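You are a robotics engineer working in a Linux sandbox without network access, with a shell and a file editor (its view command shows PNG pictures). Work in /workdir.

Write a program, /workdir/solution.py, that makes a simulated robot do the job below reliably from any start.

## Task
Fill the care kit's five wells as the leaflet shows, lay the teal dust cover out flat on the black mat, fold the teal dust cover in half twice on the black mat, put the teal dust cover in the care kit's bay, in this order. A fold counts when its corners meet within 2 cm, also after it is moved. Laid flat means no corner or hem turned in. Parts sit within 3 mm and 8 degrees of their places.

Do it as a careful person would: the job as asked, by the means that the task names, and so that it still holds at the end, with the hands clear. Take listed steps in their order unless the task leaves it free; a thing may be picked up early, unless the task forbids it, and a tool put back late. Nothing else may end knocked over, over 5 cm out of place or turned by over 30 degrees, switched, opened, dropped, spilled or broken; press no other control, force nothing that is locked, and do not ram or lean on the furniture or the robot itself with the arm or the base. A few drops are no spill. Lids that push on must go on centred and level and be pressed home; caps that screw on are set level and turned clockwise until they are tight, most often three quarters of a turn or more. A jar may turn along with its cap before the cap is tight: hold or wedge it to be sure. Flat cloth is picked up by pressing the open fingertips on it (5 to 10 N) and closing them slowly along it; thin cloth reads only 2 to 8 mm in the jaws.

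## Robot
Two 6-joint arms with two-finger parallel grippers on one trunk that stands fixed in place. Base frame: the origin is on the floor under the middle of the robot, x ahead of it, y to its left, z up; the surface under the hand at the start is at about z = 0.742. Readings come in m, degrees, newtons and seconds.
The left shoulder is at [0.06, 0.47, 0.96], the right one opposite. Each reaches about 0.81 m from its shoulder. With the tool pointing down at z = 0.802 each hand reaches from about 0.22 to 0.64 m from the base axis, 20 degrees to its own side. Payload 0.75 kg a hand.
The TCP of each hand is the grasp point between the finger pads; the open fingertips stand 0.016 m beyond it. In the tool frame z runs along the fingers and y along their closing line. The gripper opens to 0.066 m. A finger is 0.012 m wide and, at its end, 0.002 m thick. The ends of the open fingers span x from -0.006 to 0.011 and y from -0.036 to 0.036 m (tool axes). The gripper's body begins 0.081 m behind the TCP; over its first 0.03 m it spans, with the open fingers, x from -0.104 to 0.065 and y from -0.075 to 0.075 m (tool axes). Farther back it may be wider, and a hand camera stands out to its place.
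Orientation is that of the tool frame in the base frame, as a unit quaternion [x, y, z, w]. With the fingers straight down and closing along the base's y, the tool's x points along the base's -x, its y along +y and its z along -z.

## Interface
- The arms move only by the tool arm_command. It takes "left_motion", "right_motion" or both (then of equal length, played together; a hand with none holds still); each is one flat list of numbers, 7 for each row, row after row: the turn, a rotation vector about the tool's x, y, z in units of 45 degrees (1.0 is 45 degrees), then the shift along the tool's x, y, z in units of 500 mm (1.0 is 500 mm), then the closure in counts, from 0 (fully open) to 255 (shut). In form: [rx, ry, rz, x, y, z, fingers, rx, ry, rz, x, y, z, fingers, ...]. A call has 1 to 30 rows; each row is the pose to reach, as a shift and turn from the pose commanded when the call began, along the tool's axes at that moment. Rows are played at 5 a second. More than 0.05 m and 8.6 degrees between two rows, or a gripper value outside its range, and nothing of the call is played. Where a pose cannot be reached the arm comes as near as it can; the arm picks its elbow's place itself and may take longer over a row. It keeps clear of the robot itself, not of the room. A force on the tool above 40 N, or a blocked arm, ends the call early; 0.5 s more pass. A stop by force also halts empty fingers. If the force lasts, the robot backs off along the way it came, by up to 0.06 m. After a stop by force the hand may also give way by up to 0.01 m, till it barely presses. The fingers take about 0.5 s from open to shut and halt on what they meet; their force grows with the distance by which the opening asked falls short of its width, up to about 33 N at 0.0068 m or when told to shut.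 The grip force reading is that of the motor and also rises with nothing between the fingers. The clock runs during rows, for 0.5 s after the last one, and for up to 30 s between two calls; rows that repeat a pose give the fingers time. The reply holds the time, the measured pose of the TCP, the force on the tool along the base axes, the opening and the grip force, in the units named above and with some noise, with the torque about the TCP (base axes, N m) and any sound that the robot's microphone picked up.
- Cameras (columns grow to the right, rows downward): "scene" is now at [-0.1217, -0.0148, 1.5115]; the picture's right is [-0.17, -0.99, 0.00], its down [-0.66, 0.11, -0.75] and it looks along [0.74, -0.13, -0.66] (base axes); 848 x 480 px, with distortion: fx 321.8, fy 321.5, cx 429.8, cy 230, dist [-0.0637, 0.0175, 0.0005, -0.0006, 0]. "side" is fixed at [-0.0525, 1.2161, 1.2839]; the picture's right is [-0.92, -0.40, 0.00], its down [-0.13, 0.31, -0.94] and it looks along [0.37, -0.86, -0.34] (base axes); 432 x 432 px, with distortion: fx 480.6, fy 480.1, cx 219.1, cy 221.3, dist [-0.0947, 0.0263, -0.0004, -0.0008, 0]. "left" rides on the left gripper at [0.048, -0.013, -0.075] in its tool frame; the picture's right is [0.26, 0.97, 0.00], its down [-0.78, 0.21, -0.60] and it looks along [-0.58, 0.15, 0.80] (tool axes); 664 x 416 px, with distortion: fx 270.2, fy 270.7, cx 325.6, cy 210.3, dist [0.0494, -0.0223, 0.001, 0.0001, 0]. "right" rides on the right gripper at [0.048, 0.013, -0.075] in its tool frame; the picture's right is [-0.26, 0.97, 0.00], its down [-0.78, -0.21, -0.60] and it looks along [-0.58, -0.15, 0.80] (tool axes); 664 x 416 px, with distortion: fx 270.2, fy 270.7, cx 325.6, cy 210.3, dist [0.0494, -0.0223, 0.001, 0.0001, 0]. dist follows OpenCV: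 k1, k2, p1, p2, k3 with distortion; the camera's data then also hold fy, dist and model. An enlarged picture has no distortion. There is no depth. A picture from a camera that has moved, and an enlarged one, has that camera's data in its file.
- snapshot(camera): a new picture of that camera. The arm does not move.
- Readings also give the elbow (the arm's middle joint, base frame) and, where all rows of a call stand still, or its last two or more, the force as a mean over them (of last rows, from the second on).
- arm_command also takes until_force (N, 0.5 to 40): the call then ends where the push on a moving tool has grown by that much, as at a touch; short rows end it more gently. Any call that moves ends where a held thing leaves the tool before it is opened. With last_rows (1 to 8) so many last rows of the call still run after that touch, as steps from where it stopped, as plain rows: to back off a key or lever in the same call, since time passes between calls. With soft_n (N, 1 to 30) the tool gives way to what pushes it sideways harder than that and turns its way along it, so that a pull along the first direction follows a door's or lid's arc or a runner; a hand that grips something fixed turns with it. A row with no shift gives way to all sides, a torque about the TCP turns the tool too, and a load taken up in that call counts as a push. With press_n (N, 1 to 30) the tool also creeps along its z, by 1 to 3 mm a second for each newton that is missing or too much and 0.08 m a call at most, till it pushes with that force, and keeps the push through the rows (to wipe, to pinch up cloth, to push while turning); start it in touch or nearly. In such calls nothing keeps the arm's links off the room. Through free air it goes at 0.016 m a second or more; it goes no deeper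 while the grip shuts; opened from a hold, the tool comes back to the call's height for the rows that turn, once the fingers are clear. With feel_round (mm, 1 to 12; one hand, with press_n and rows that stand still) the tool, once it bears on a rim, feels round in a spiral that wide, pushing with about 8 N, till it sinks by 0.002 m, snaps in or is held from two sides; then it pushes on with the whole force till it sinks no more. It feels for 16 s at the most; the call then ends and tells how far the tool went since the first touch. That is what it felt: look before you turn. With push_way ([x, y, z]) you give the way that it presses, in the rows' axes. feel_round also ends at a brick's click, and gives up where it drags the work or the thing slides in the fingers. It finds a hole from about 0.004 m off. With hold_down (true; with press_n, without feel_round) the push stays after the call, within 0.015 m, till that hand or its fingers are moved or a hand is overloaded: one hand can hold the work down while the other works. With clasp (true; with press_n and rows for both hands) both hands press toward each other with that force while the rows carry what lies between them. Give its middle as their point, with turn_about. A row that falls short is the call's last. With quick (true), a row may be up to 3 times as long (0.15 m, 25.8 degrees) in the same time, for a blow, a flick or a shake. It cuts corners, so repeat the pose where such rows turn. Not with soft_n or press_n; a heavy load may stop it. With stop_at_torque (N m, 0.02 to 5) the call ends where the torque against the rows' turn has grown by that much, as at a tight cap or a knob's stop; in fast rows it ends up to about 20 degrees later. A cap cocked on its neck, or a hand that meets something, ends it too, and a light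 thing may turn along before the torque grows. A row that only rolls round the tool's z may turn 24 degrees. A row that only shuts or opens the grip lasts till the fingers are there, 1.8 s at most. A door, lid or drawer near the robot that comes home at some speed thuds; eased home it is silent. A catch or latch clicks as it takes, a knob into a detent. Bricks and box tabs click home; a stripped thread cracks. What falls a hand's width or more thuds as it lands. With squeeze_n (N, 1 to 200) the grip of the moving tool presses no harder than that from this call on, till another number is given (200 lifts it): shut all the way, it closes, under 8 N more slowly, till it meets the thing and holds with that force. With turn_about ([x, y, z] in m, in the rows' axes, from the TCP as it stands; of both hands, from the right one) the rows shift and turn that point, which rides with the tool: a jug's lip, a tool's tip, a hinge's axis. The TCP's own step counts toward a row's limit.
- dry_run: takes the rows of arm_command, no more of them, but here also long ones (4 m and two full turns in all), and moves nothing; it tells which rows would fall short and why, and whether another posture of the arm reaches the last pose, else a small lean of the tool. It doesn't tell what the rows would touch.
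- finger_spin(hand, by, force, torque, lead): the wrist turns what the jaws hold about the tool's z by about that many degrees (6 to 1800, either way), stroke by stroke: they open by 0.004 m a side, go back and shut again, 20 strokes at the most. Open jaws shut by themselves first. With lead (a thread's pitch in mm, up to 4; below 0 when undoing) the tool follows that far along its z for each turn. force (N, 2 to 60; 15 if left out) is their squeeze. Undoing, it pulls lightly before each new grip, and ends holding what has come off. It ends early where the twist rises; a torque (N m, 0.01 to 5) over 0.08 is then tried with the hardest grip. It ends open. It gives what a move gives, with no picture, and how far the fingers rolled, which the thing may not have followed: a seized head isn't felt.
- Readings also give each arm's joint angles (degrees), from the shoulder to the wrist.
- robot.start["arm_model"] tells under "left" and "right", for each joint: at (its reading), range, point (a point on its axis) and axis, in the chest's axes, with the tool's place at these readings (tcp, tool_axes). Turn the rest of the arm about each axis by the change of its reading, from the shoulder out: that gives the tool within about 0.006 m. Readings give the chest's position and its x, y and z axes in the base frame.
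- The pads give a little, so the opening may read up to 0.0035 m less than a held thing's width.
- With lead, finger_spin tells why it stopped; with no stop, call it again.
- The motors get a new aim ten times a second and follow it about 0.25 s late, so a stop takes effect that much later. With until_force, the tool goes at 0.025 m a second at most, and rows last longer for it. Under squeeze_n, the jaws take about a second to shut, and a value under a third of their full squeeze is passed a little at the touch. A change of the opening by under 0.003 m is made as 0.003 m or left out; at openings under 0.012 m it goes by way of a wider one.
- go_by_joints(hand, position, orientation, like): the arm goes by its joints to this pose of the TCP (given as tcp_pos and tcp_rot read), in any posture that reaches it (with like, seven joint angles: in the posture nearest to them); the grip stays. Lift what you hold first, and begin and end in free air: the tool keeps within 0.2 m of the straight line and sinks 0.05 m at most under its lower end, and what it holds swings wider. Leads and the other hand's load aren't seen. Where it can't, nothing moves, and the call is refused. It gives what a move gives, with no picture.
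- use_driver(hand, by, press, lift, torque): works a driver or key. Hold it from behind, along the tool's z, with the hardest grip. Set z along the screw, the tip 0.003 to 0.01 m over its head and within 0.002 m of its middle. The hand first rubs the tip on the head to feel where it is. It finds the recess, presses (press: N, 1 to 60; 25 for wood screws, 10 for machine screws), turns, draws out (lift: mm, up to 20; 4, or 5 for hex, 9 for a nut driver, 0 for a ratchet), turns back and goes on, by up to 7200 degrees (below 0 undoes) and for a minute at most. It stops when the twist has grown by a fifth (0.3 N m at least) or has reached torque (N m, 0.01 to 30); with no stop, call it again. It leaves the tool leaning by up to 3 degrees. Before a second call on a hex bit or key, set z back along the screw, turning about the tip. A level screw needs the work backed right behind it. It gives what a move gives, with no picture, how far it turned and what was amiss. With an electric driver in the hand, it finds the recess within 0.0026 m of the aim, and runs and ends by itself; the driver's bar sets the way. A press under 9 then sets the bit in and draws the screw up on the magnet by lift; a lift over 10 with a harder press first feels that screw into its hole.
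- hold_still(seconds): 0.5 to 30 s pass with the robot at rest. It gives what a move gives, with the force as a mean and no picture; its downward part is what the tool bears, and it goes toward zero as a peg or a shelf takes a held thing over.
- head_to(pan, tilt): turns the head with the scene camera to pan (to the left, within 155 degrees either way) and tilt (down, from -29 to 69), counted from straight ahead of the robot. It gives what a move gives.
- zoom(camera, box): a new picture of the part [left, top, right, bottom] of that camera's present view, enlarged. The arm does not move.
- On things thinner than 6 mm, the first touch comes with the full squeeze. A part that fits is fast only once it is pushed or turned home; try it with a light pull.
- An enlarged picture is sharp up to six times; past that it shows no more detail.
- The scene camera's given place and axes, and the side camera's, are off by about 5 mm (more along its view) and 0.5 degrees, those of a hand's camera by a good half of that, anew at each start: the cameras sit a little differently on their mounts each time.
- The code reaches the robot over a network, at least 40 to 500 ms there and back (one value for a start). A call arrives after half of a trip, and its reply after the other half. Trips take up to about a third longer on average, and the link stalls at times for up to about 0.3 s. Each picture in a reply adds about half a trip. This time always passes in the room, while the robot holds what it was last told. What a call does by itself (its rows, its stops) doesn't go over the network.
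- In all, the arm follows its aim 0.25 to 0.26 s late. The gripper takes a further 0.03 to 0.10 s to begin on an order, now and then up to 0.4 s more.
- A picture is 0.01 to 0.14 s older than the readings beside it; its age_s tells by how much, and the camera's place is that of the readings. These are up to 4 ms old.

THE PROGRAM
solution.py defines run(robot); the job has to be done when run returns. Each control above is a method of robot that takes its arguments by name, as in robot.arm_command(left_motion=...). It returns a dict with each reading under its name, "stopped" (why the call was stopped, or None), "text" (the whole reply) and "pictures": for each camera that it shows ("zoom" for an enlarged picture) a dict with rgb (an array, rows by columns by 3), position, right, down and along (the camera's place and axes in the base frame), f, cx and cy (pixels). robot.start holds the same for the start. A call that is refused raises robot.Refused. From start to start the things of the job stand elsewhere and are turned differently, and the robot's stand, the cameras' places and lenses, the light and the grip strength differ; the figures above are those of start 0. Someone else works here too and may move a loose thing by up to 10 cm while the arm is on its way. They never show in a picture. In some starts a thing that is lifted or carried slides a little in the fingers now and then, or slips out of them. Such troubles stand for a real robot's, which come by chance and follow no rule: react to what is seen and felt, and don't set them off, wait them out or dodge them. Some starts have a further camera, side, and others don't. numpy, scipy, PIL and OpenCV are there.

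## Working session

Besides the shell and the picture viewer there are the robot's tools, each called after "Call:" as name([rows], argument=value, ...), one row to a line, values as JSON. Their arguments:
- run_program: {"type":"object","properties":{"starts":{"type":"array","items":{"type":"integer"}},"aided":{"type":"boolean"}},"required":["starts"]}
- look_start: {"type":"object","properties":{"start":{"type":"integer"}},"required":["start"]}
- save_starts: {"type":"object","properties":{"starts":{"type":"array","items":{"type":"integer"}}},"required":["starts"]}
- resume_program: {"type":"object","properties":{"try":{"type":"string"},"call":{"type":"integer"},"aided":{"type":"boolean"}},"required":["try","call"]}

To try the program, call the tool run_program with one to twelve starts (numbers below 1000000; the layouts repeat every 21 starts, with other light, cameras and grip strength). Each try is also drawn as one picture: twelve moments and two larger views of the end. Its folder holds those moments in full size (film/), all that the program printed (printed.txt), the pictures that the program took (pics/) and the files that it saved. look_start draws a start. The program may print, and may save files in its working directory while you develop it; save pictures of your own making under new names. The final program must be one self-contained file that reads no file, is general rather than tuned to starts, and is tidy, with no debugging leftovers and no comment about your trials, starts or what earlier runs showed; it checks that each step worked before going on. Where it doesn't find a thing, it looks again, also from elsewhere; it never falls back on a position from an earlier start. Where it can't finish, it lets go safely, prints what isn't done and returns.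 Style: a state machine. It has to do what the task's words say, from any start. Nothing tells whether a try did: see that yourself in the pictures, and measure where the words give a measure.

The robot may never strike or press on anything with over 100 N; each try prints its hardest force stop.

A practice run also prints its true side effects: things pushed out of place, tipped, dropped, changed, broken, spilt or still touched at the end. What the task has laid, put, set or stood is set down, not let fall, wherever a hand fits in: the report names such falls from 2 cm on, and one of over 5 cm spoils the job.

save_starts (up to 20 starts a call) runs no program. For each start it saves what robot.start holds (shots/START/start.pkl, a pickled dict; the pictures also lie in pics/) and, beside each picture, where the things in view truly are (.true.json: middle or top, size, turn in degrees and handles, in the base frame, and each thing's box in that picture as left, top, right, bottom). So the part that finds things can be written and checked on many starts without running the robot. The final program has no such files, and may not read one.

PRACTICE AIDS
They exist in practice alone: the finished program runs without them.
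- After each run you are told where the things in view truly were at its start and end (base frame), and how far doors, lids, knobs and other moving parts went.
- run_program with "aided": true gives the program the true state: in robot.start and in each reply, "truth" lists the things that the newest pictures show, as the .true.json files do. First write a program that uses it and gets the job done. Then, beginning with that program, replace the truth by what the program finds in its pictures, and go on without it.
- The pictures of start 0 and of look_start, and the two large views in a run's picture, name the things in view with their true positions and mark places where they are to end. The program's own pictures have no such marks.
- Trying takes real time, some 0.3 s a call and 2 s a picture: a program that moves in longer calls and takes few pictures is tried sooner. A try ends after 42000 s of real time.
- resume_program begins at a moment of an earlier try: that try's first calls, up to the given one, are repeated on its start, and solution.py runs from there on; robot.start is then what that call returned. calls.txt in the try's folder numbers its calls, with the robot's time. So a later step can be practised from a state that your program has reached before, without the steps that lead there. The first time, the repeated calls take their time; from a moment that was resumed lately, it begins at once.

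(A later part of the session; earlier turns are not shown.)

View /workdir/pics/a.png

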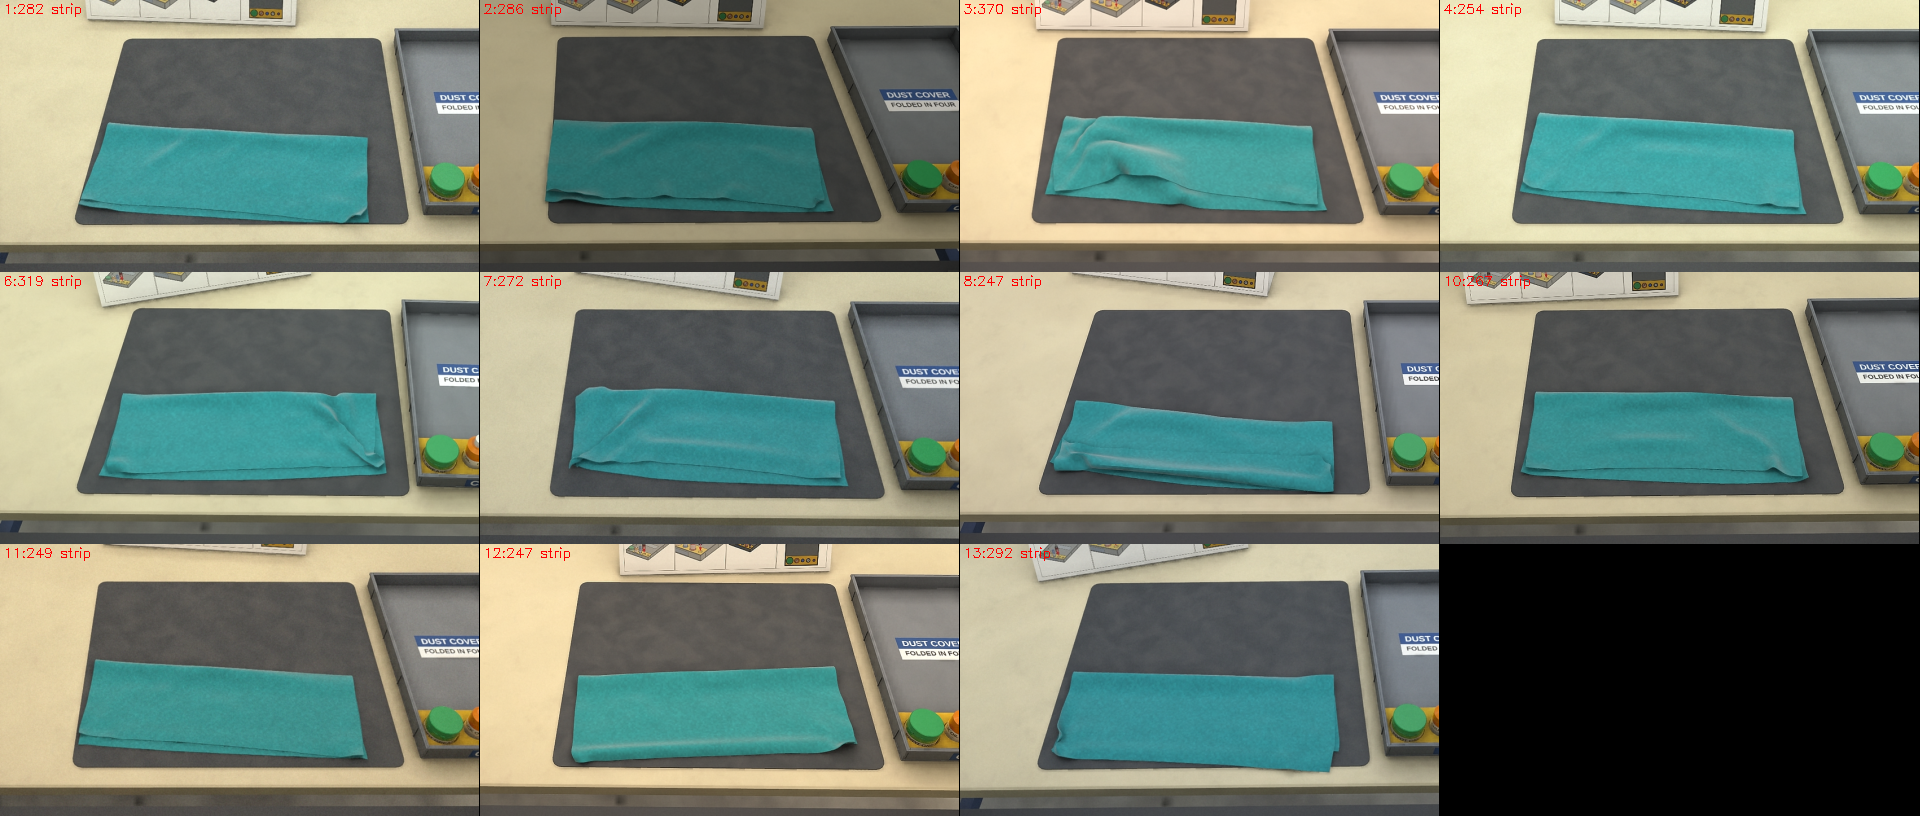

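```bash
cd /workdir/dev; wc -l p*.py devkit.py exp45.py
```

```text
   168 p1_base.py
   330 p2_arm.py
   181 p3_survey.py
   139 p4_plan.py
   238 p5_items.py
   165 p6_cloth.py
   119 p7_moves.py
   202 p7_pinch.py
   110 p7_stroke.py
   651 p8_job.py
    12 pk.py
   206 devkit.py
    48 exp45.py
  2569 total
```

```bash
cd /workdir/dev; cat p7_stroke.py; cat p8_job.py
```

```text
class Stroke:
    """One finger pins the layers down, by bite inside a corner, while the other sweeps along the way out to its tip."""

    def __init__(self, arm, corner, out, bite, layers, steepest, still, tilt):
        self.arm, self.corner, self.out, self.bite = arm, corner, out, bite
        self.steepest, self.still, self.tilt = math.radians(steepest), still, tilt
        self.pin, self.pile = corner - bite * out, min(LAYER * layers, 0.007)
        self.azimuth, self.widest = heading(out) + 90 * still, min(bite + 0.011, 0.062)

    def pose(self, opening, sweeping=0.0, rise=0.0):
        """The pose at this opening, with the sweeping finger so high above the mat, or as near to that as it comes."""
        bank = float(np.clip(math.atan2(self.pile - sweeping, max(opening, 0.004)), -self.steepest, self.steepest))
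        height = self.pile - opening * math.sin(bank) / 2 + 0.002 * abs(math.sin(bank))
        height += 0.005 * abs(math.sin(math.radians(self.tilt))) + rise
        return tip_pose(at(self.pin + self.out * opening * math.cos(bank) / 2, MAT_Z + height),
                        attitude(self.azimuth, self.tilt, self.still * math.degrees(bank)))

    def carried(self, spot, height, turn):
        """The pose with the shut fingers at this spot, turned by so much and as upright as the reach allows."""
        return leaned(self.arm, at(spot, MAT_Z + height), attitude(self.azimuth + turn), 0.58)


def plan_stroke(rig, name, corner, out, bite, layers, blocks, onward=None):
    """The best stroke for this hand at the corner; onward gives the poses that it must then be able to go through."""
    arm, options, bank = rig[name], [], min(6 * layers, 24)
    for off, share, still, tilt in itertools.product(range(-32, 33, 8), (1, 0.75, 0.5), (1, -1), range(-48, 49, 4)):
        stroke = Stroke(arm, corner, way(heading(out) + off), bite, layers, share * bank, still, tilt)
        swing = wrap(stroke.azimuth - arm.bearing(corner))
        if abs(swing) < 165 and arm.stretch(*stroke.pose(0.0)) < 0.588:
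            poses = [stroke.pose(opening) for opening in (stroke.widest, 0.015, 0.0)]
            stretch = max(arm.stretch(*pose) for pose in poses)
            cost = (off / 14) ** 2 + 4 * (1 - share) + (tilt / 25) ** 2 + (swing / 80) ** 2 + 80 * max(stretch - 0.57, 0)
            options += [(cost, stroke, poses)] * bool(stretch < 0.588)
    for bend, (_, stroke, poses) in itertools.product((0.5, 0.3), sorted(options, key=lambda option: option[0])):
        if any(hand_gap(pose, opening, blocks) < 0.004 or least_gap([DECK], pose[0] + BODY_POINTS @ pose[1].T) < 0.02
               for pose, opening in zip(poses, (stroke.widest, 0.015, 0.0))):
            continue
        postures = [arm.posture(*pose) for pose in poses]
        if all(q is not None and abs(q[5]) < 2.88 and q[4] > bend and forearm_gap(arm, q, blocks) > 0.01 for q in postures):
            try:
                if onward is not None:
                    rig.trace({name: onward(stroke)}, 0.2, 60, {name: postures[-1]})
                return stroke
            except Trouble:
                continue
    raise Trouble(f"the {name} hand cannot work at the corner at {np.round(corner, 3)}")


def play_strokes(rig, strokes, keys):
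    """Takes the hands through keys of (rows to get there, share of the widest opening, the sweeping finger's
    height over the pinning one or None for on the mat, height of both, force)."""
    tracks, shares = {}, []
    for name, stroke in strokes.items():
        arm, postures = rig[name], [rig[name].q]
        marks = np.array([(share, 0.0 if over is None else stroke.pile + over, *rest) for _, share, over, *rest in keys])
        steps = np.vstack([np.linspace(a, b, key[0] + 1)[1:] for a, b, key in zip(marks, marks[1:], keys[1:])])
        for share, sweeping, rise, _ in steps:
            q = arm.solve(*stroke.pose(share * stroke.widest, sweeping, rise), postures[-1])
            postures.append(postures[-1] if q is None else q)
        tracks[name], shares = rig.aims(name, postures), steps[:, 0]
        for row, q, (share, _, _, force) in zip(tracks[name], postures[1:], steps):
            pos, _, points, ways = arm.chain(q)
            row[:6] -= force * Arm.jacobian(pos, points, ways)[2] / STIFFNESS
            row[6] = counts(share * stroke.widest)
    done = 0
    while done < len(shares) and not rig.send({name: track[done:] for name, track in tracks.items()}):
        reached = np.mean([rig[name].opening / stroke.widest for name, stroke in strokes.items()])
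        done = max(done + 3, int(np.argmin(abs(shares - reached))))


def scoop_again(rig, strokes):
    """Closes the pressing fingertips slowly, so that they gather up the corner, and lifts it a little."""
    hook("stroke", rig, strokes, "down")
    play_strokes(rig, strokes, [(0, 1, None, 0, PRESS), (14, 0, None, 0, 0.7 * PRESS)])
    rig.jaws(strokes, 0.0)
    hook("stroke", rig, strokes, "shut")
    for _ in range(3):
        if rig.move({name: [stroke.pose(0.0, stroke.pile, 0.025)] for name, stroke in strokes.items()}, 0.05):
            break
    hook("stroke", rig, strokes, "lifted")


def scoop(rig, strokes, blocks):
    travel(rig, {name: stroke.pose(stroke.widest, 0.0, 0.03) for name, stroke in strokes.items()}, blocks,
           {name: stroke.widest for name, stroke in strokes.items()})
    play_strokes(rig, strokes, [(0, 1, None, 0.03, 0), (5, 1, None, 0, 0), (1, 1, None, 0, PRESS)])
    scoop_again(rig, strokes)


def iron(rig, strokes, blocks):
    """Pins the cloth with shut fingers and opens them, so that one strokes the corner out flat."""
    travel(rig, {name: stroke.pose(0.0, stroke.pile, 0.04) for name, stroke in strokes.items()}, blocks, 0.0, 0.8)
    play_strokes(rig, strokes, [(0, 0, 0, 0.04, 0), (5, 0, 0, 0, 0), (1, 0, 0, 0, PRESS)])
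    play_strokes(rig, strokes, [(0, 0, 0, 0, PRESS), (3, 0.3, 0.003, 0, PRESS), (7, 1, 0.003, 0, PRESS)])
    rig.move({name: [stroke.pose(stroke.widest, stroke.pile, 0.045)] for name, stroke in strokes.items()}, 0.08)
    hook("stroke", rig, strokes, "ironed")


def mirrored(direction, crease):
    return 2 * (direction @ crease) * crease - direction


def flip_path(stroke, goal, crease, height):
    """Poses that turn a scooped corner over a crease of this direction and set its tip on the goal."""
    out = mirrored(stroke.out, crease)
    end, turn = goal - stroke.bite * out, wrap(heading(-out) - heading(stroke.out))
    return [stroke.carried(stroke.pin + share * (end - stroke.pin), 2 * stroke.pile + 0.003 + rise * height,
                           turn * min(1.0, 1.15 * share)) for share, rise in ARC]

# ---------------------------------------------------------------- the job

SKEW = 35.0
# Trailing the packet into the bay: place from the bay's middle, height, and share of the quarter turn.
TRAIL = ((-0.125, 0.135, 0.11, 0.2), (-0.085, 0.045, 0.125, 0.45), (-0.02, -0.02, 0.12, 0.75), (0.04, -0.05, 0.085, 0.95),
         (0.075, -0.06, 0.04, 1.0), (0.087, -0.062, 0.014, 1.0))


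class Job:
    def __init__(self, robot):
        self.rig = Rig(robot)
        self.mat = None
        self.blocks = []
        self.holder = None
        self.lays = self.rounds = 0
        self.span = None
        self.cloth = None
        self.missed = []
        self.kit, self.leaflet, self.heap_block = None, [], []
        self.places, self.packed, self.tries = {}, set(), collections.Counter()
        self.number = self.move = self.load = self.direction = None
        self.ahead = self.corners = None

    def rest_pose(self, name):
        arm = self.rig[name]
        bearing = SIDE[name] * 30
        return at(arm.shoulder[:2] + 0.28 * way(bearing), 1.06), attitude(bearing)

    def survey(self):
        rig = self.rig
        for name in HANDS:
            rig.jump(name, rig[name].posture(*self.rest_pose(name)))
        for pan, tilt in ((0, 48), (-15, 44), (15, 44), (0, 56)):
            rig.turn_head(pan, tilt)
            mat = find_mat(rig.look("scene"))
            if mat is None:
                continue
            camera = rig.enlarge(at(mat.outline(0.04), MAT_Z))
            fitted = fit_head(camera, mat)
            if fitted is not None:
                true, self.mat = fitted
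                rig.head_turn, rig.head_shift = camera.axes.T @ true.axes, (true.pos - camera.pos) @ camera.axes
                rig.head = rig.head.placed(true.axes, true.pos)
                return "calibrate"
        raise Trouble("the black mat is not in sight")

    def calibrate(self):
        rig = self.rig
        for name in HANDS:
            arm, cameras = rig[name], []
            for attempt in range(3):
                for q, _ in lookouts(arm, self.mat, 10 if attempt == 0 else 6, attempt):
                    rig.jump(name, q)
                    cameras.append(rig.look(name))
                misfit = fit_arm(arm, self.mat, cameras)
                if misfit < 0.5:
                    break
            else:
                raise Trouble(f"the {name} arm could not be calibrated")
            print(f"{name} arm calibrated to {misfit:.2f} px")
            rig.jump(name, arm.posture(*self.rest_pose(name)))
        return "next_item"

    def resting(self, names):
        """The rest poses of those of these hands that are elsewhere."""
        return {name: self.rest_pose(name) for name in names if length(self.rig[name].pose[0] - self.rest_pose(name)[0]) > 0.04}

    def park(self, names=HANDS):
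        if self.resting(names):
            travel(self.rig, self.resting(names), self.blocks)

    # ------------------------------------------------------------ filling the wells

    def on_table(self, point):
        x, y = self.mat.local(point)
        return -0.24 < x < 0.42 and abs(y) < 0.7 and all(block.aside(np.asarray(point)) > 0 for block in self.leaflet)

    def base_at(self, point):
        """The height of what would bear a thing here; None off the table."""
        if not self.on_table(point):
            return None
        if self.kit.block.aside(point) < 0:
            return FLOOR_Z if (point[:2] - self.kit.centre) @ self.kit.axes[0] > 0.035 else WELL_Z + 0.002
        return MAT_Z if (abs(self.mat.local(point)) < MAT_HALF).all() else TABLE_Z

    def around(self, number):
        """All that stands on the table, but for this item and the case."""
        return self.leaflet + self.heap_block + [block_of(ITEMS[k], place) for k, place in self.places.items() if k != number]

    def screens(self, kit):
        return [hull_points(ITEMS[k], kit.seat(k), WELL_Z - FLOOR_Z + 0.004) for k in self.packed]

    def see_half(self, side):
        corners = self.mat.place([[x, side * y] for x in (-0.24, 0.27) for y in (-0.1, 0.66)])
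        return self.rig.enlarge(np.vstack([at(corners, TABLE_Z), at(corners, TABLE_Z + 0.08)]))

    def see_kit(self):
        """Finds the case; returns the picture that shows it."""
        for side in (-1, 1, -1):
            camera = self.see_half(side)
            for guess in filter(None, (find_kit(camera, self.on_table), self.kit)):
                kit, shares = fit_kit(camera, guess, self.screens(guess))
                if shares.sum() > 1.2:
                    self.kit = kit
                    hook("kit", self, camera, shares)
                    return camera
        raise Trouble("the care kit is not in sight")

    def seated(self, camera, number):
        item, seat = ITEMS[number], self.kit.seat(number)
        sighting = sight_near(camera, item, seat, 0.0)
        if sighting is None:
            return False
        place, share = fit_place(item, [sighting], seat, np.diag([0.0007, 0.0007, 0.01]))
        hook("seated", self, number, place.foot - seat.foot, share)
        return share > 0.3 and length(place.foot - seat.foot) < 0.007

    def see_table(self):
        """Finds the leaflet, the case, the containers and the heap of the dust cover."""
        self.leaflet = self.leaflet or find_leaflet(self.rig.head, self.mat)
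        cameras = [self.see_kit()]
        self.packed = {k for k in range(len(ITEMS)) if self.seated(cameras[0], k)}
        self.places = {k: self.kit.seat(k) for k in self.packed}
        if len(self.packed) < len(ITEMS):
            cameras.append(self.see_half(1))
            hook("left", self, cameras[1])
            self.see_items(cameras)
            heaps = [find_cloth(camera) for camera in cameras]
            self.heap_block = [Heap(heap) for heap in heaps if heap is not None]
        else:
            self.heap_block = []
        self.blocks = self.around(None) + [self.kit.block]

    def see_items(self, cameras):
        for k in set(range(len(ITEMS))) - set(self.places):
            fits = [fit for fit in (find_item(camera, ITEMS[k], self.base_at) for camera in cameras) if fit]
            if fits:
                self.places[k] = max(fits, key=lambda fit: fit[0])[1]
                hook("found", self, k, fits)

    def next_item(self):
        self.park()
        self.see_table()
        waiting = [k for k in range(len(ITEMS)) if k not in self.packed and self.tries[k] < 7]
        if not waiting:
            self.heap_block = []
            self.blocks = self.around(None) + [self.kit.block]
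            return "inspect"
        self.number = waiting[0]
        self.tries[self.number] += 1
        return "plan_item" if self.number in self.places else "search"

    def search(self):
        """Looks for a container with the hand cameras, from above."""
        rig, (x, y) = self.rig, self.mat.centre
        for name, spot in (("left", (x - 0.1, y + 0.45)), ("left", (x + 0.05, y + 0.3)), ("left", (x, max(y, 0.0))),
                           ("right", (x, min(y, 0.0))), ("right", (x - 0.05, y - 0.4))):
            goal = leaned(rig[name], at(spot, 0.98), attitude(rig[name].bearing(spot), -10))
            travel(rig, {name: goal, **self.resting([OTHER[name]])}, self.blocks, FULL_OPENING)
            self.see_items([rig.look(name)])
            if self.number in self.places:
                return "plan_item"
        self.tries[self.number] += 3
        raise Trouble(f"the {ITEMS[self.number].name} is not in sight")

    def free_spots(self, item, blocks, cost):
        """Level places with room round them, the cheapest first."""
        spots = Grid(self.mat.centre - [0.17, 0.25], self.mat.centre + [0.14, 0.58], 0.02).xy.reshape(-1, 2)
        room = np.min([block.aside(spots) for block in blocks], 0) - item.radius
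        edge = abs((abs(self.mat.local(spots)) - MAT_HALF).max(1)) - item.radius
        costs = np.where((room > 0.025) & (edge > 0.006), cost(spots) + 40 * np.maximum(0.07 - room, 0), np.inf)
        return [at(spots[k], self.base_at(spots[k])) for k in np.argsort(costs)[:24] if costs[k] < np.inf]

    def moves(self):
        """Ways to get the container into its well or nearer to that, the most direct first."""
        item, place, seat = ITEMS[self.number], self.places[self.number], self.kit.seat(self.number)
        arms, others = list(self.rig.arms.values()), self.around(self.number)
< truncated lines 289-471 >
...        raise Trouble("the dust cover is not in sight")
        return self.cloth

    def lies_flat(self, cloth):
        """True if the silhouette is the whole rectangle, on the mat and with four sharp corners."""
        if cloth.area < 0.985 * CLOTH.prod():
            return False
        corners, tips = cloth.hem_corners(), cloth.corners()
        sides = length(corners - np.roll(corners, -1, 0)) - np.tile(CLOTH, 2)
        blunt = ((corners - tips) * unit(corners - cloth.centre)).sum(1)
        print("flat?", round(cloth.area / CLOTH.prod(), 3), sides.round(3), blunt.round(3), abs(self.mat.local(tips)).max(0).round(3))
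        return sides.min() > -0.025 and blunt.max() < 0.0115 and (abs(self.mat.local(tips)) < MAT_HALF).all()

    def inspect(self):
        self.holder = None
        self.park()
        cloth = self.see_cloth("inspect")
        if self.lies_flat(cloth):
            return "fold_once"
        self.rounds += 1
        hems = cloth.long_hems()
        print("hems", [round(hem[0], 2) for hem in hems])
        for doubt, *tips in hems:
            pinches = doubt < min(1.5, hems[0][0] + 0.12) and self.lays < 5 and self.plan_pair(cloth, tips)
            if pinches:
                self.lays += 1
                if not self.take(pinches):
                    return "inspect"
                self.span = HEM_SPAN
                return "lay_out"
        self.lays = 0
        return "pick_up"

    def plan_pair(self, cloth, tips):
        """Pinches for the left and the right hand at these two tips, or None."""
        pinches = {}
        for name, tip, other in zip(HANDS, tips, tips[::-1]):
            pinches[name] = plan_tip_pinch(self.rig[name], cloth, tip, self.blocks, other.point)
        if None in pinches.values():
            return None
        gap = between_hands(*(plan.pose() for plan in pinches.values()))
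        return pinches if gap > 0.02 else None

    def take(self, pinches):
        """Pinches the cloth; unless every hand gets hold of it, they all put it down again."""
        if len(pinch(self.rig, pinches, self.blocks)) == len(pinches):
            self.missed = []
            return True
        print("a pinch missed the dust cover")
        self.missed += [plan.point for plan in pinches.values()]
        self.put_down(pinches)
        return False

    def put_down(self, names):
        rig = self.rig
        held = [name for name in names if holds(rig[name])]
        if held:
            rig.move({name: [leaned(rig[name], at(rig[name].tip, MAT_Z + 0.012), rig[name].pose[1], 0.585)] for name in held}, 0.1)
        let_go(rig, dict.fromkeys(names, np.zeros(2)))

    def pick_up(self):
        """Takes the tip that looks most like a corner."""
        cloth, options = self.cloth, []
        for tip, name in itertools.product(cloth.tips, HANDS):
            plan = plan_tip_pinch(self.rig[name], cloth, tip, self.blocks)
            if plan:
                missed = sum(length(point - plan.point) < 0.03 for point in self.missed)
                options.append((max(tip.angle, 100) / 20 + 10 * tip.clutter + 0.3 * plan.cost + missed, name, plan))
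        if not options:
            raise Trouble("no hand can pinch the dust cover where it lies")
        _, name, plan = min(options, key=lambda option: option[0])
        if not self.take({name: plan}):
            return "inspect"
        self.holder = name
        return "trail"

    def trail(self):
        """Lets the cloth hang from one hand and trails it over the mat: what hung lowest is a corner."""
        rig, name = self.rig, self.holder
        arm, side, middle = rig[name], SIDE[name], self.mat.centre
        spot, direction = np.array([middle[0] - 0.1, np.clip(-0.16 * side, middle[1] - 0.17, middle[1] + 0.17)]), way(72 * side)
        azimuth, tip = azimuth_of(arm.pose[1]), arm.tip
        first = tip + 0.12 * UP if tip[2] < 0.9 else at([max(tip[0], 0.3), tip[1]], 1.1)
        carry(rig, {name: [upright(arm, first, azimuth), upright(arm, at((tip[:2] + spot) / 2, 1.1), azimuth),
                           upright(arm, at(spot, 1.27), arm.bearing(spot))]}, 0.18)
        rig.wait(1.0)
        carry(rig, {name: [upright(arm, at(spot + direction * out, z), arm.bearing(spot))
                           for out, z in ((0.1, 1.2), (0.22, 1.09), (0.33, 0.99), (0.44, 0.95))]})
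        self.direction = direction
        return "take_tail"

    def tail_of(self, cloth):
        tip = min(cloth.tips, key=lambda tip: tip.point @ self.direction)
        outermost = cloth.points[np.argmin(cloth.points @ self.direction)]
        return tip if (tip.point - outermost) @ self.direction < 0.015 else cloth.tip_at(outermost)

    def take_tail(self):
        """The other hand takes the end that trailed last; if it cannot, that end is to be picked up afresh."""
        rig, other = self.rig, OTHER[self.holder]
        for _ in range(3):
            cloth = self.see_cloth("tail")
            tail = self.tail_of(cloth)
            print("tail", tail, "reach", length(at(tail.point, MAT_Z) - rig[self.holder].tip))
            plan = plan_tip_pinch(rig[other], cloth, tail, self.blocks, rig[self.holder].tip)
            if plan is None or between_hands(plan.pose(), rig[self.holder].pose) < 0.03:
                break
            if pinch(rig, {other: plan}, self.blocks):
                self.span = DIAGONAL_SPAN
                return "lay_out"
            let_go(rig, {other: -self.direction})
            self.park([other])
        self.heap(tail.point + 0.28 * self.direction)
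        return "inspect"

    def heap(self, place):
        """Sets what the holding hand has down on the mat."""
        name, self.holder = self.holder, None
        arm = self.rig[name]
        place = self.mat.place(np.clip(self.mat.local(place), 0.07 - MAT_HALF, MAT_HALF - 0.07))
        carry(self.rig, {name: [upright(arm, at(place, MAT_Z + 0.04), azimuth_of(arm.pose[1]))]}, 0.16)
        let_go(self.rig, {name: np.zeros(2)}, 0.04)

    def carry_pair(self, steps, speed=0.13):
        """Both hands, pointing toward each other, through steps of (x, y, z, distance between them, dip)."""
        carry(self.rig, {name: [pointing_in(self.rig[name], [x, y + SIDE[name] * apart / 2, z], dip, -90)
                                for x, y, z, apart, dip in steps] for name in HANDS}, speed)

    def lay_out(self):
        """Draws the cloth taut between the hands, lets it down before the table, and trails it over the edge onto the mat.

        Held by a long hem, it lands flat; held by opposite corners, it lands with a long hem on top.
        """
        rig, (x, y) = self.rig, self.mat.centre + [np.interp(self.mat.centre[1], [-0.18, -0.1], [-0.012, 0]), self.span / 2 - 0.206]
        left, right = (rig[name].tip for name in HANDS)
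        middle, apart = (left + right) / 2, min(length(left - right), self.span - 0.01)
        self.carry_pair([(middle[0] / 2 + 0.19, (middle[1] + y) / 2, 0.99, apart, 75), (x - 0.13, y, 1.1, apart, 65),
                         (x - 0.21, y, 1.1, apart, 62)])
        while apart < self.span:
            apart = min(apart + 0.02, self.span)
            self.carry_pair([(x - 0.21, y, 1.1, apart, 62)], 0.05)
            reached = length(rig["left"].tip - rig["right"].tip)
            print("   stretch", round(apart, 3), round(reached, 4), rig["left"].force, rig["right"].force)
            if reached < apart - 0.006:
                apart = reached - 0.005
                break
        self.carry_pair([(x - 0.275, y, 1.08, apart, 62), (x - 0.275, y, 1.01, apart, 62)])
        hook("hung", self)
        short = 0.0 if self.span == HEM_SPAN else 0.04
        self.carry_pair([(x + ahead - short * share, y, z, apart, dip) for ahead, z, dip, share in (
            (-0.18, 0.95, 60, 0.15), (-0.08, 0.865, 60, 0.4), (0.02, 0.8, 60, 0.7), (0.07, 0.77, 58, 0.9),
            (0.097, 0.757, 58, 1), (0.106, 0.752, 58, 1))], 0.11)
        hook("laid", self)
        draw_out(rig, HANDS)
        return "inspect"

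    # ------------------------------------------------------------ folding and stowing

    def see_folded(self, size, tag):
        """The cloth's outline, which has to be about a rectangle of this size."""
        self.park()
        cloth = self.see_cloth(tag)
        sides = cloth.rectangle()[2]
        if abs(sides - size).max() > 0.07 or not 0.75 < cloth.area / size.prod() < 1.45:
            raise Trouble("the dust cover has come out of its fold")
        return cloth

    def outward(self, name):
        """The ways out of the near corner on this side: toward the robot, and sideways."""
        return -self.ahead, SIDE[name] * normal_of(self.ahead)

    def see_near_hem(self, names):
        """The cloth's outline round its near corners on these sides."""
        view = [self.corners[name] + [x, y] for name in names for x in (-0.05, 0.09) for y in (-0.09, 0.09)]
        camera = self.rig.enlarge(at(view, MAT_Z))
        cloth = find_cloth(camera, MAT_Z + 0.002)
        hook("picture", self, camera, "hem")
        if cloth is None:
            raise Trouble("the dust cover is not in sight")
        return cloth

    def see_corners(self, names):
        """Looks again where the near corners lie."""
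        cloth = self.see_near_hem(names)
        for name in names:
            seen = cloth.outer_corner(self.corners[name], *self.outward(name))
            hook("corner", self, name, seen)
            if length(seen - self.corners[name]) < 0.03:
                self.corners[name] = seen

    def left_behind(self, name):
        """True if a layer still lies at the corner on this side, which a hand has lifted."""
        front, side = self.outward(name)
        back, inward = np.meshgrid(np.arange(0, 0.024, 0.002), np.arange(0, 0.03, 0.002))
        spots = self.corners[name] - np.outer(back, front) - np.outer(inward, side)
        share = (self.see_near_hem([name]).inside(spots) > 0).mean()
        hook("note", "left behind", share)
        return share > 0.08

    def gather(self, stroke, side):
        """Scoops up all the layers of the near corner on this side."""
        rig, name = self.rig, stroke.arm.name
        scoop(rig, {name: stroke}, self.blocks)
        for _ in range(4):
            if holds(stroke.arm):
                carry(rig, {name: [stroke.carried(stroke.pin - 0.012 * stroke.out, 0.06, 0)]}, 0.08)
                if not self.left_behind(side):
                    return
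            rig.move({name: [stroke.pose(0.0, stroke.pile, 0.02), stroke.pose(0.0, stroke.pile, 0.0)]}, 0.06)
            play_strokes(rig, {name: stroke}, [(0, 0, 0, 0, 3), (6, 1, 0.004, 0, 4), (2, 1, None, 0, PRESS)])
            scoop_again(rig, {name: stroke})
        raise Trouble("the fingers do not get hold of all the layers")

    def turn_over(self, strokes, sides, crease, height):
        """Carries scooped corners over onto the near corners on these sides, lets go, and strokes them flat."""
        rig = self.rig

        def paths():
            return {name: flip_path(stroke, self.corners[sides[name]], crease, height) for name, stroke in strokes.items()}

        carry(rig, {name: path[:4] for name, path in paths().items()}, 0.09)
        self.see_corners(list(sides.values()))
        carry(rig, {name: path[4:] for name, path in paths().items()}, 0.07)
        hook("landed", self, sides, "landed")
        outs = {name: mirrored(stroke.out, crease) for name, stroke in strokes.items()}
        let_go(rig, outs, 0.036)
        hook("landed", self, sides, "open")
        iron(rig, {name: plan_stroke(rig, name, self.corners[sides[name]], outs[name], 0.052,
                                     2 * stroke.pile / LAYER, self.blocks) for name, stroke in strokes.items()}, self.blocks)
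        hook("landed", self, sides, "ironed")

    def fold_once(self):
        """Both hands scoop up the far corners and turn them over onto the near ones."""
        rig, corners, tips = self.rig, self.cloth.hem_corners(), self.cloth.corners()
        self.ahead = unit(corners[1] + corners[2] - corners[0] - corners[3])
        self.corners, crease, strokes = {"left": tips[0], "right": tips[3]}, normal_of(self.ahead), {}
        hook("flat", self, corners, tips)
        far = dict(zip(HANDS, corners[1:3]))
        for _ in range(4):
            fresh = {name: plan_stroke(rig, name, corner, way(heading(self.ahead) + SIDE[name] * SKEW), 0.033, 1, self.blocks,
                                       lambda stroke: flip_path(stroke, self.corners[name], crease, 0.1))
                     for name, corner in far.items()}
            scoop(rig, fresh, self.blocks)
            strokes.update(fresh)
            far = {name: stroke.corner - 0.012 * stroke.out for name, stroke in fresh.items() if not holds(stroke.arm)}
            if not far:
                self.turn_over(strokes, dict(zip(HANDS, HANDS)), crease, 0.1)
                return "fold_twice"
        self.put_down(HANDS)
        return "inspect"

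    def fold_twice(self):
        """One hand scoops up the strip's two left corners and turns them over onto the right ones."""
        self.see_folded(STRIP, "strip")
        self.see_corners(HANDS)
        name = "left" if self.mat.centre[1] > 0 else "right"
        crease = -normal_of(unit(self.corners["left"] - self.corners["right"]))
        stroke = plan_stroke(self.rig, name, self.corners["left"], unit(sum(self.outward("left"))), 0.035, 2, self.blocks,
                             onward=lambda stroke: flip_path(stroke, self.corners["right"], crease, 0.13))
        self.gather(stroke, "left")
        self.turn_over({name: stroke}, {name: "right"}, crease, 0.13)
        return "stow"

    def trail_path(self, stroke):
        turn = -50 - heading(stroke.out) % 360 + 360
        return [stroke.carried(self.kit.bay + [x, y], height, turn * share) for x, y, height, share in TRAIL]

    def stow(self):
        """The right hand scoops up all four corners and trails the packet by them over the case's rim into the bay."""
        self.see_folded(PACKET, "packet")
        self.see_kit()
        self.see_corners(["right"])
        out = unit(sum(self.outward("right")))
        stroke = plan_stroke(self.rig, "right", self.corners["right"], out, 0.04, 4, self.blocks, self.trail_path)
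        self.gather(stroke, "right")
        carry(self.rig, {"right": self.trail_path(stroke)}, 0.09)
        hook("laid_in", self)
        let_go(self.rig, {"right": normal_of(out)}, 0.03)
        self.park()
        hook("bay", self)
        return None

    def recover(self):
        """After a slip: sets down what a hand still holds, and looks afresh."""
        held = [name for name in HANDS if holds(self.rig[name])]
        if len(held) == 1:
            self.holder = held[0]
            let_go(self.rig, {OTHER[held[0]]: np.zeros(2)})
            self.park([OTHER[held[0]]])
            return "trail"
        self.put_down(HANDS)
        return "inspect"
```

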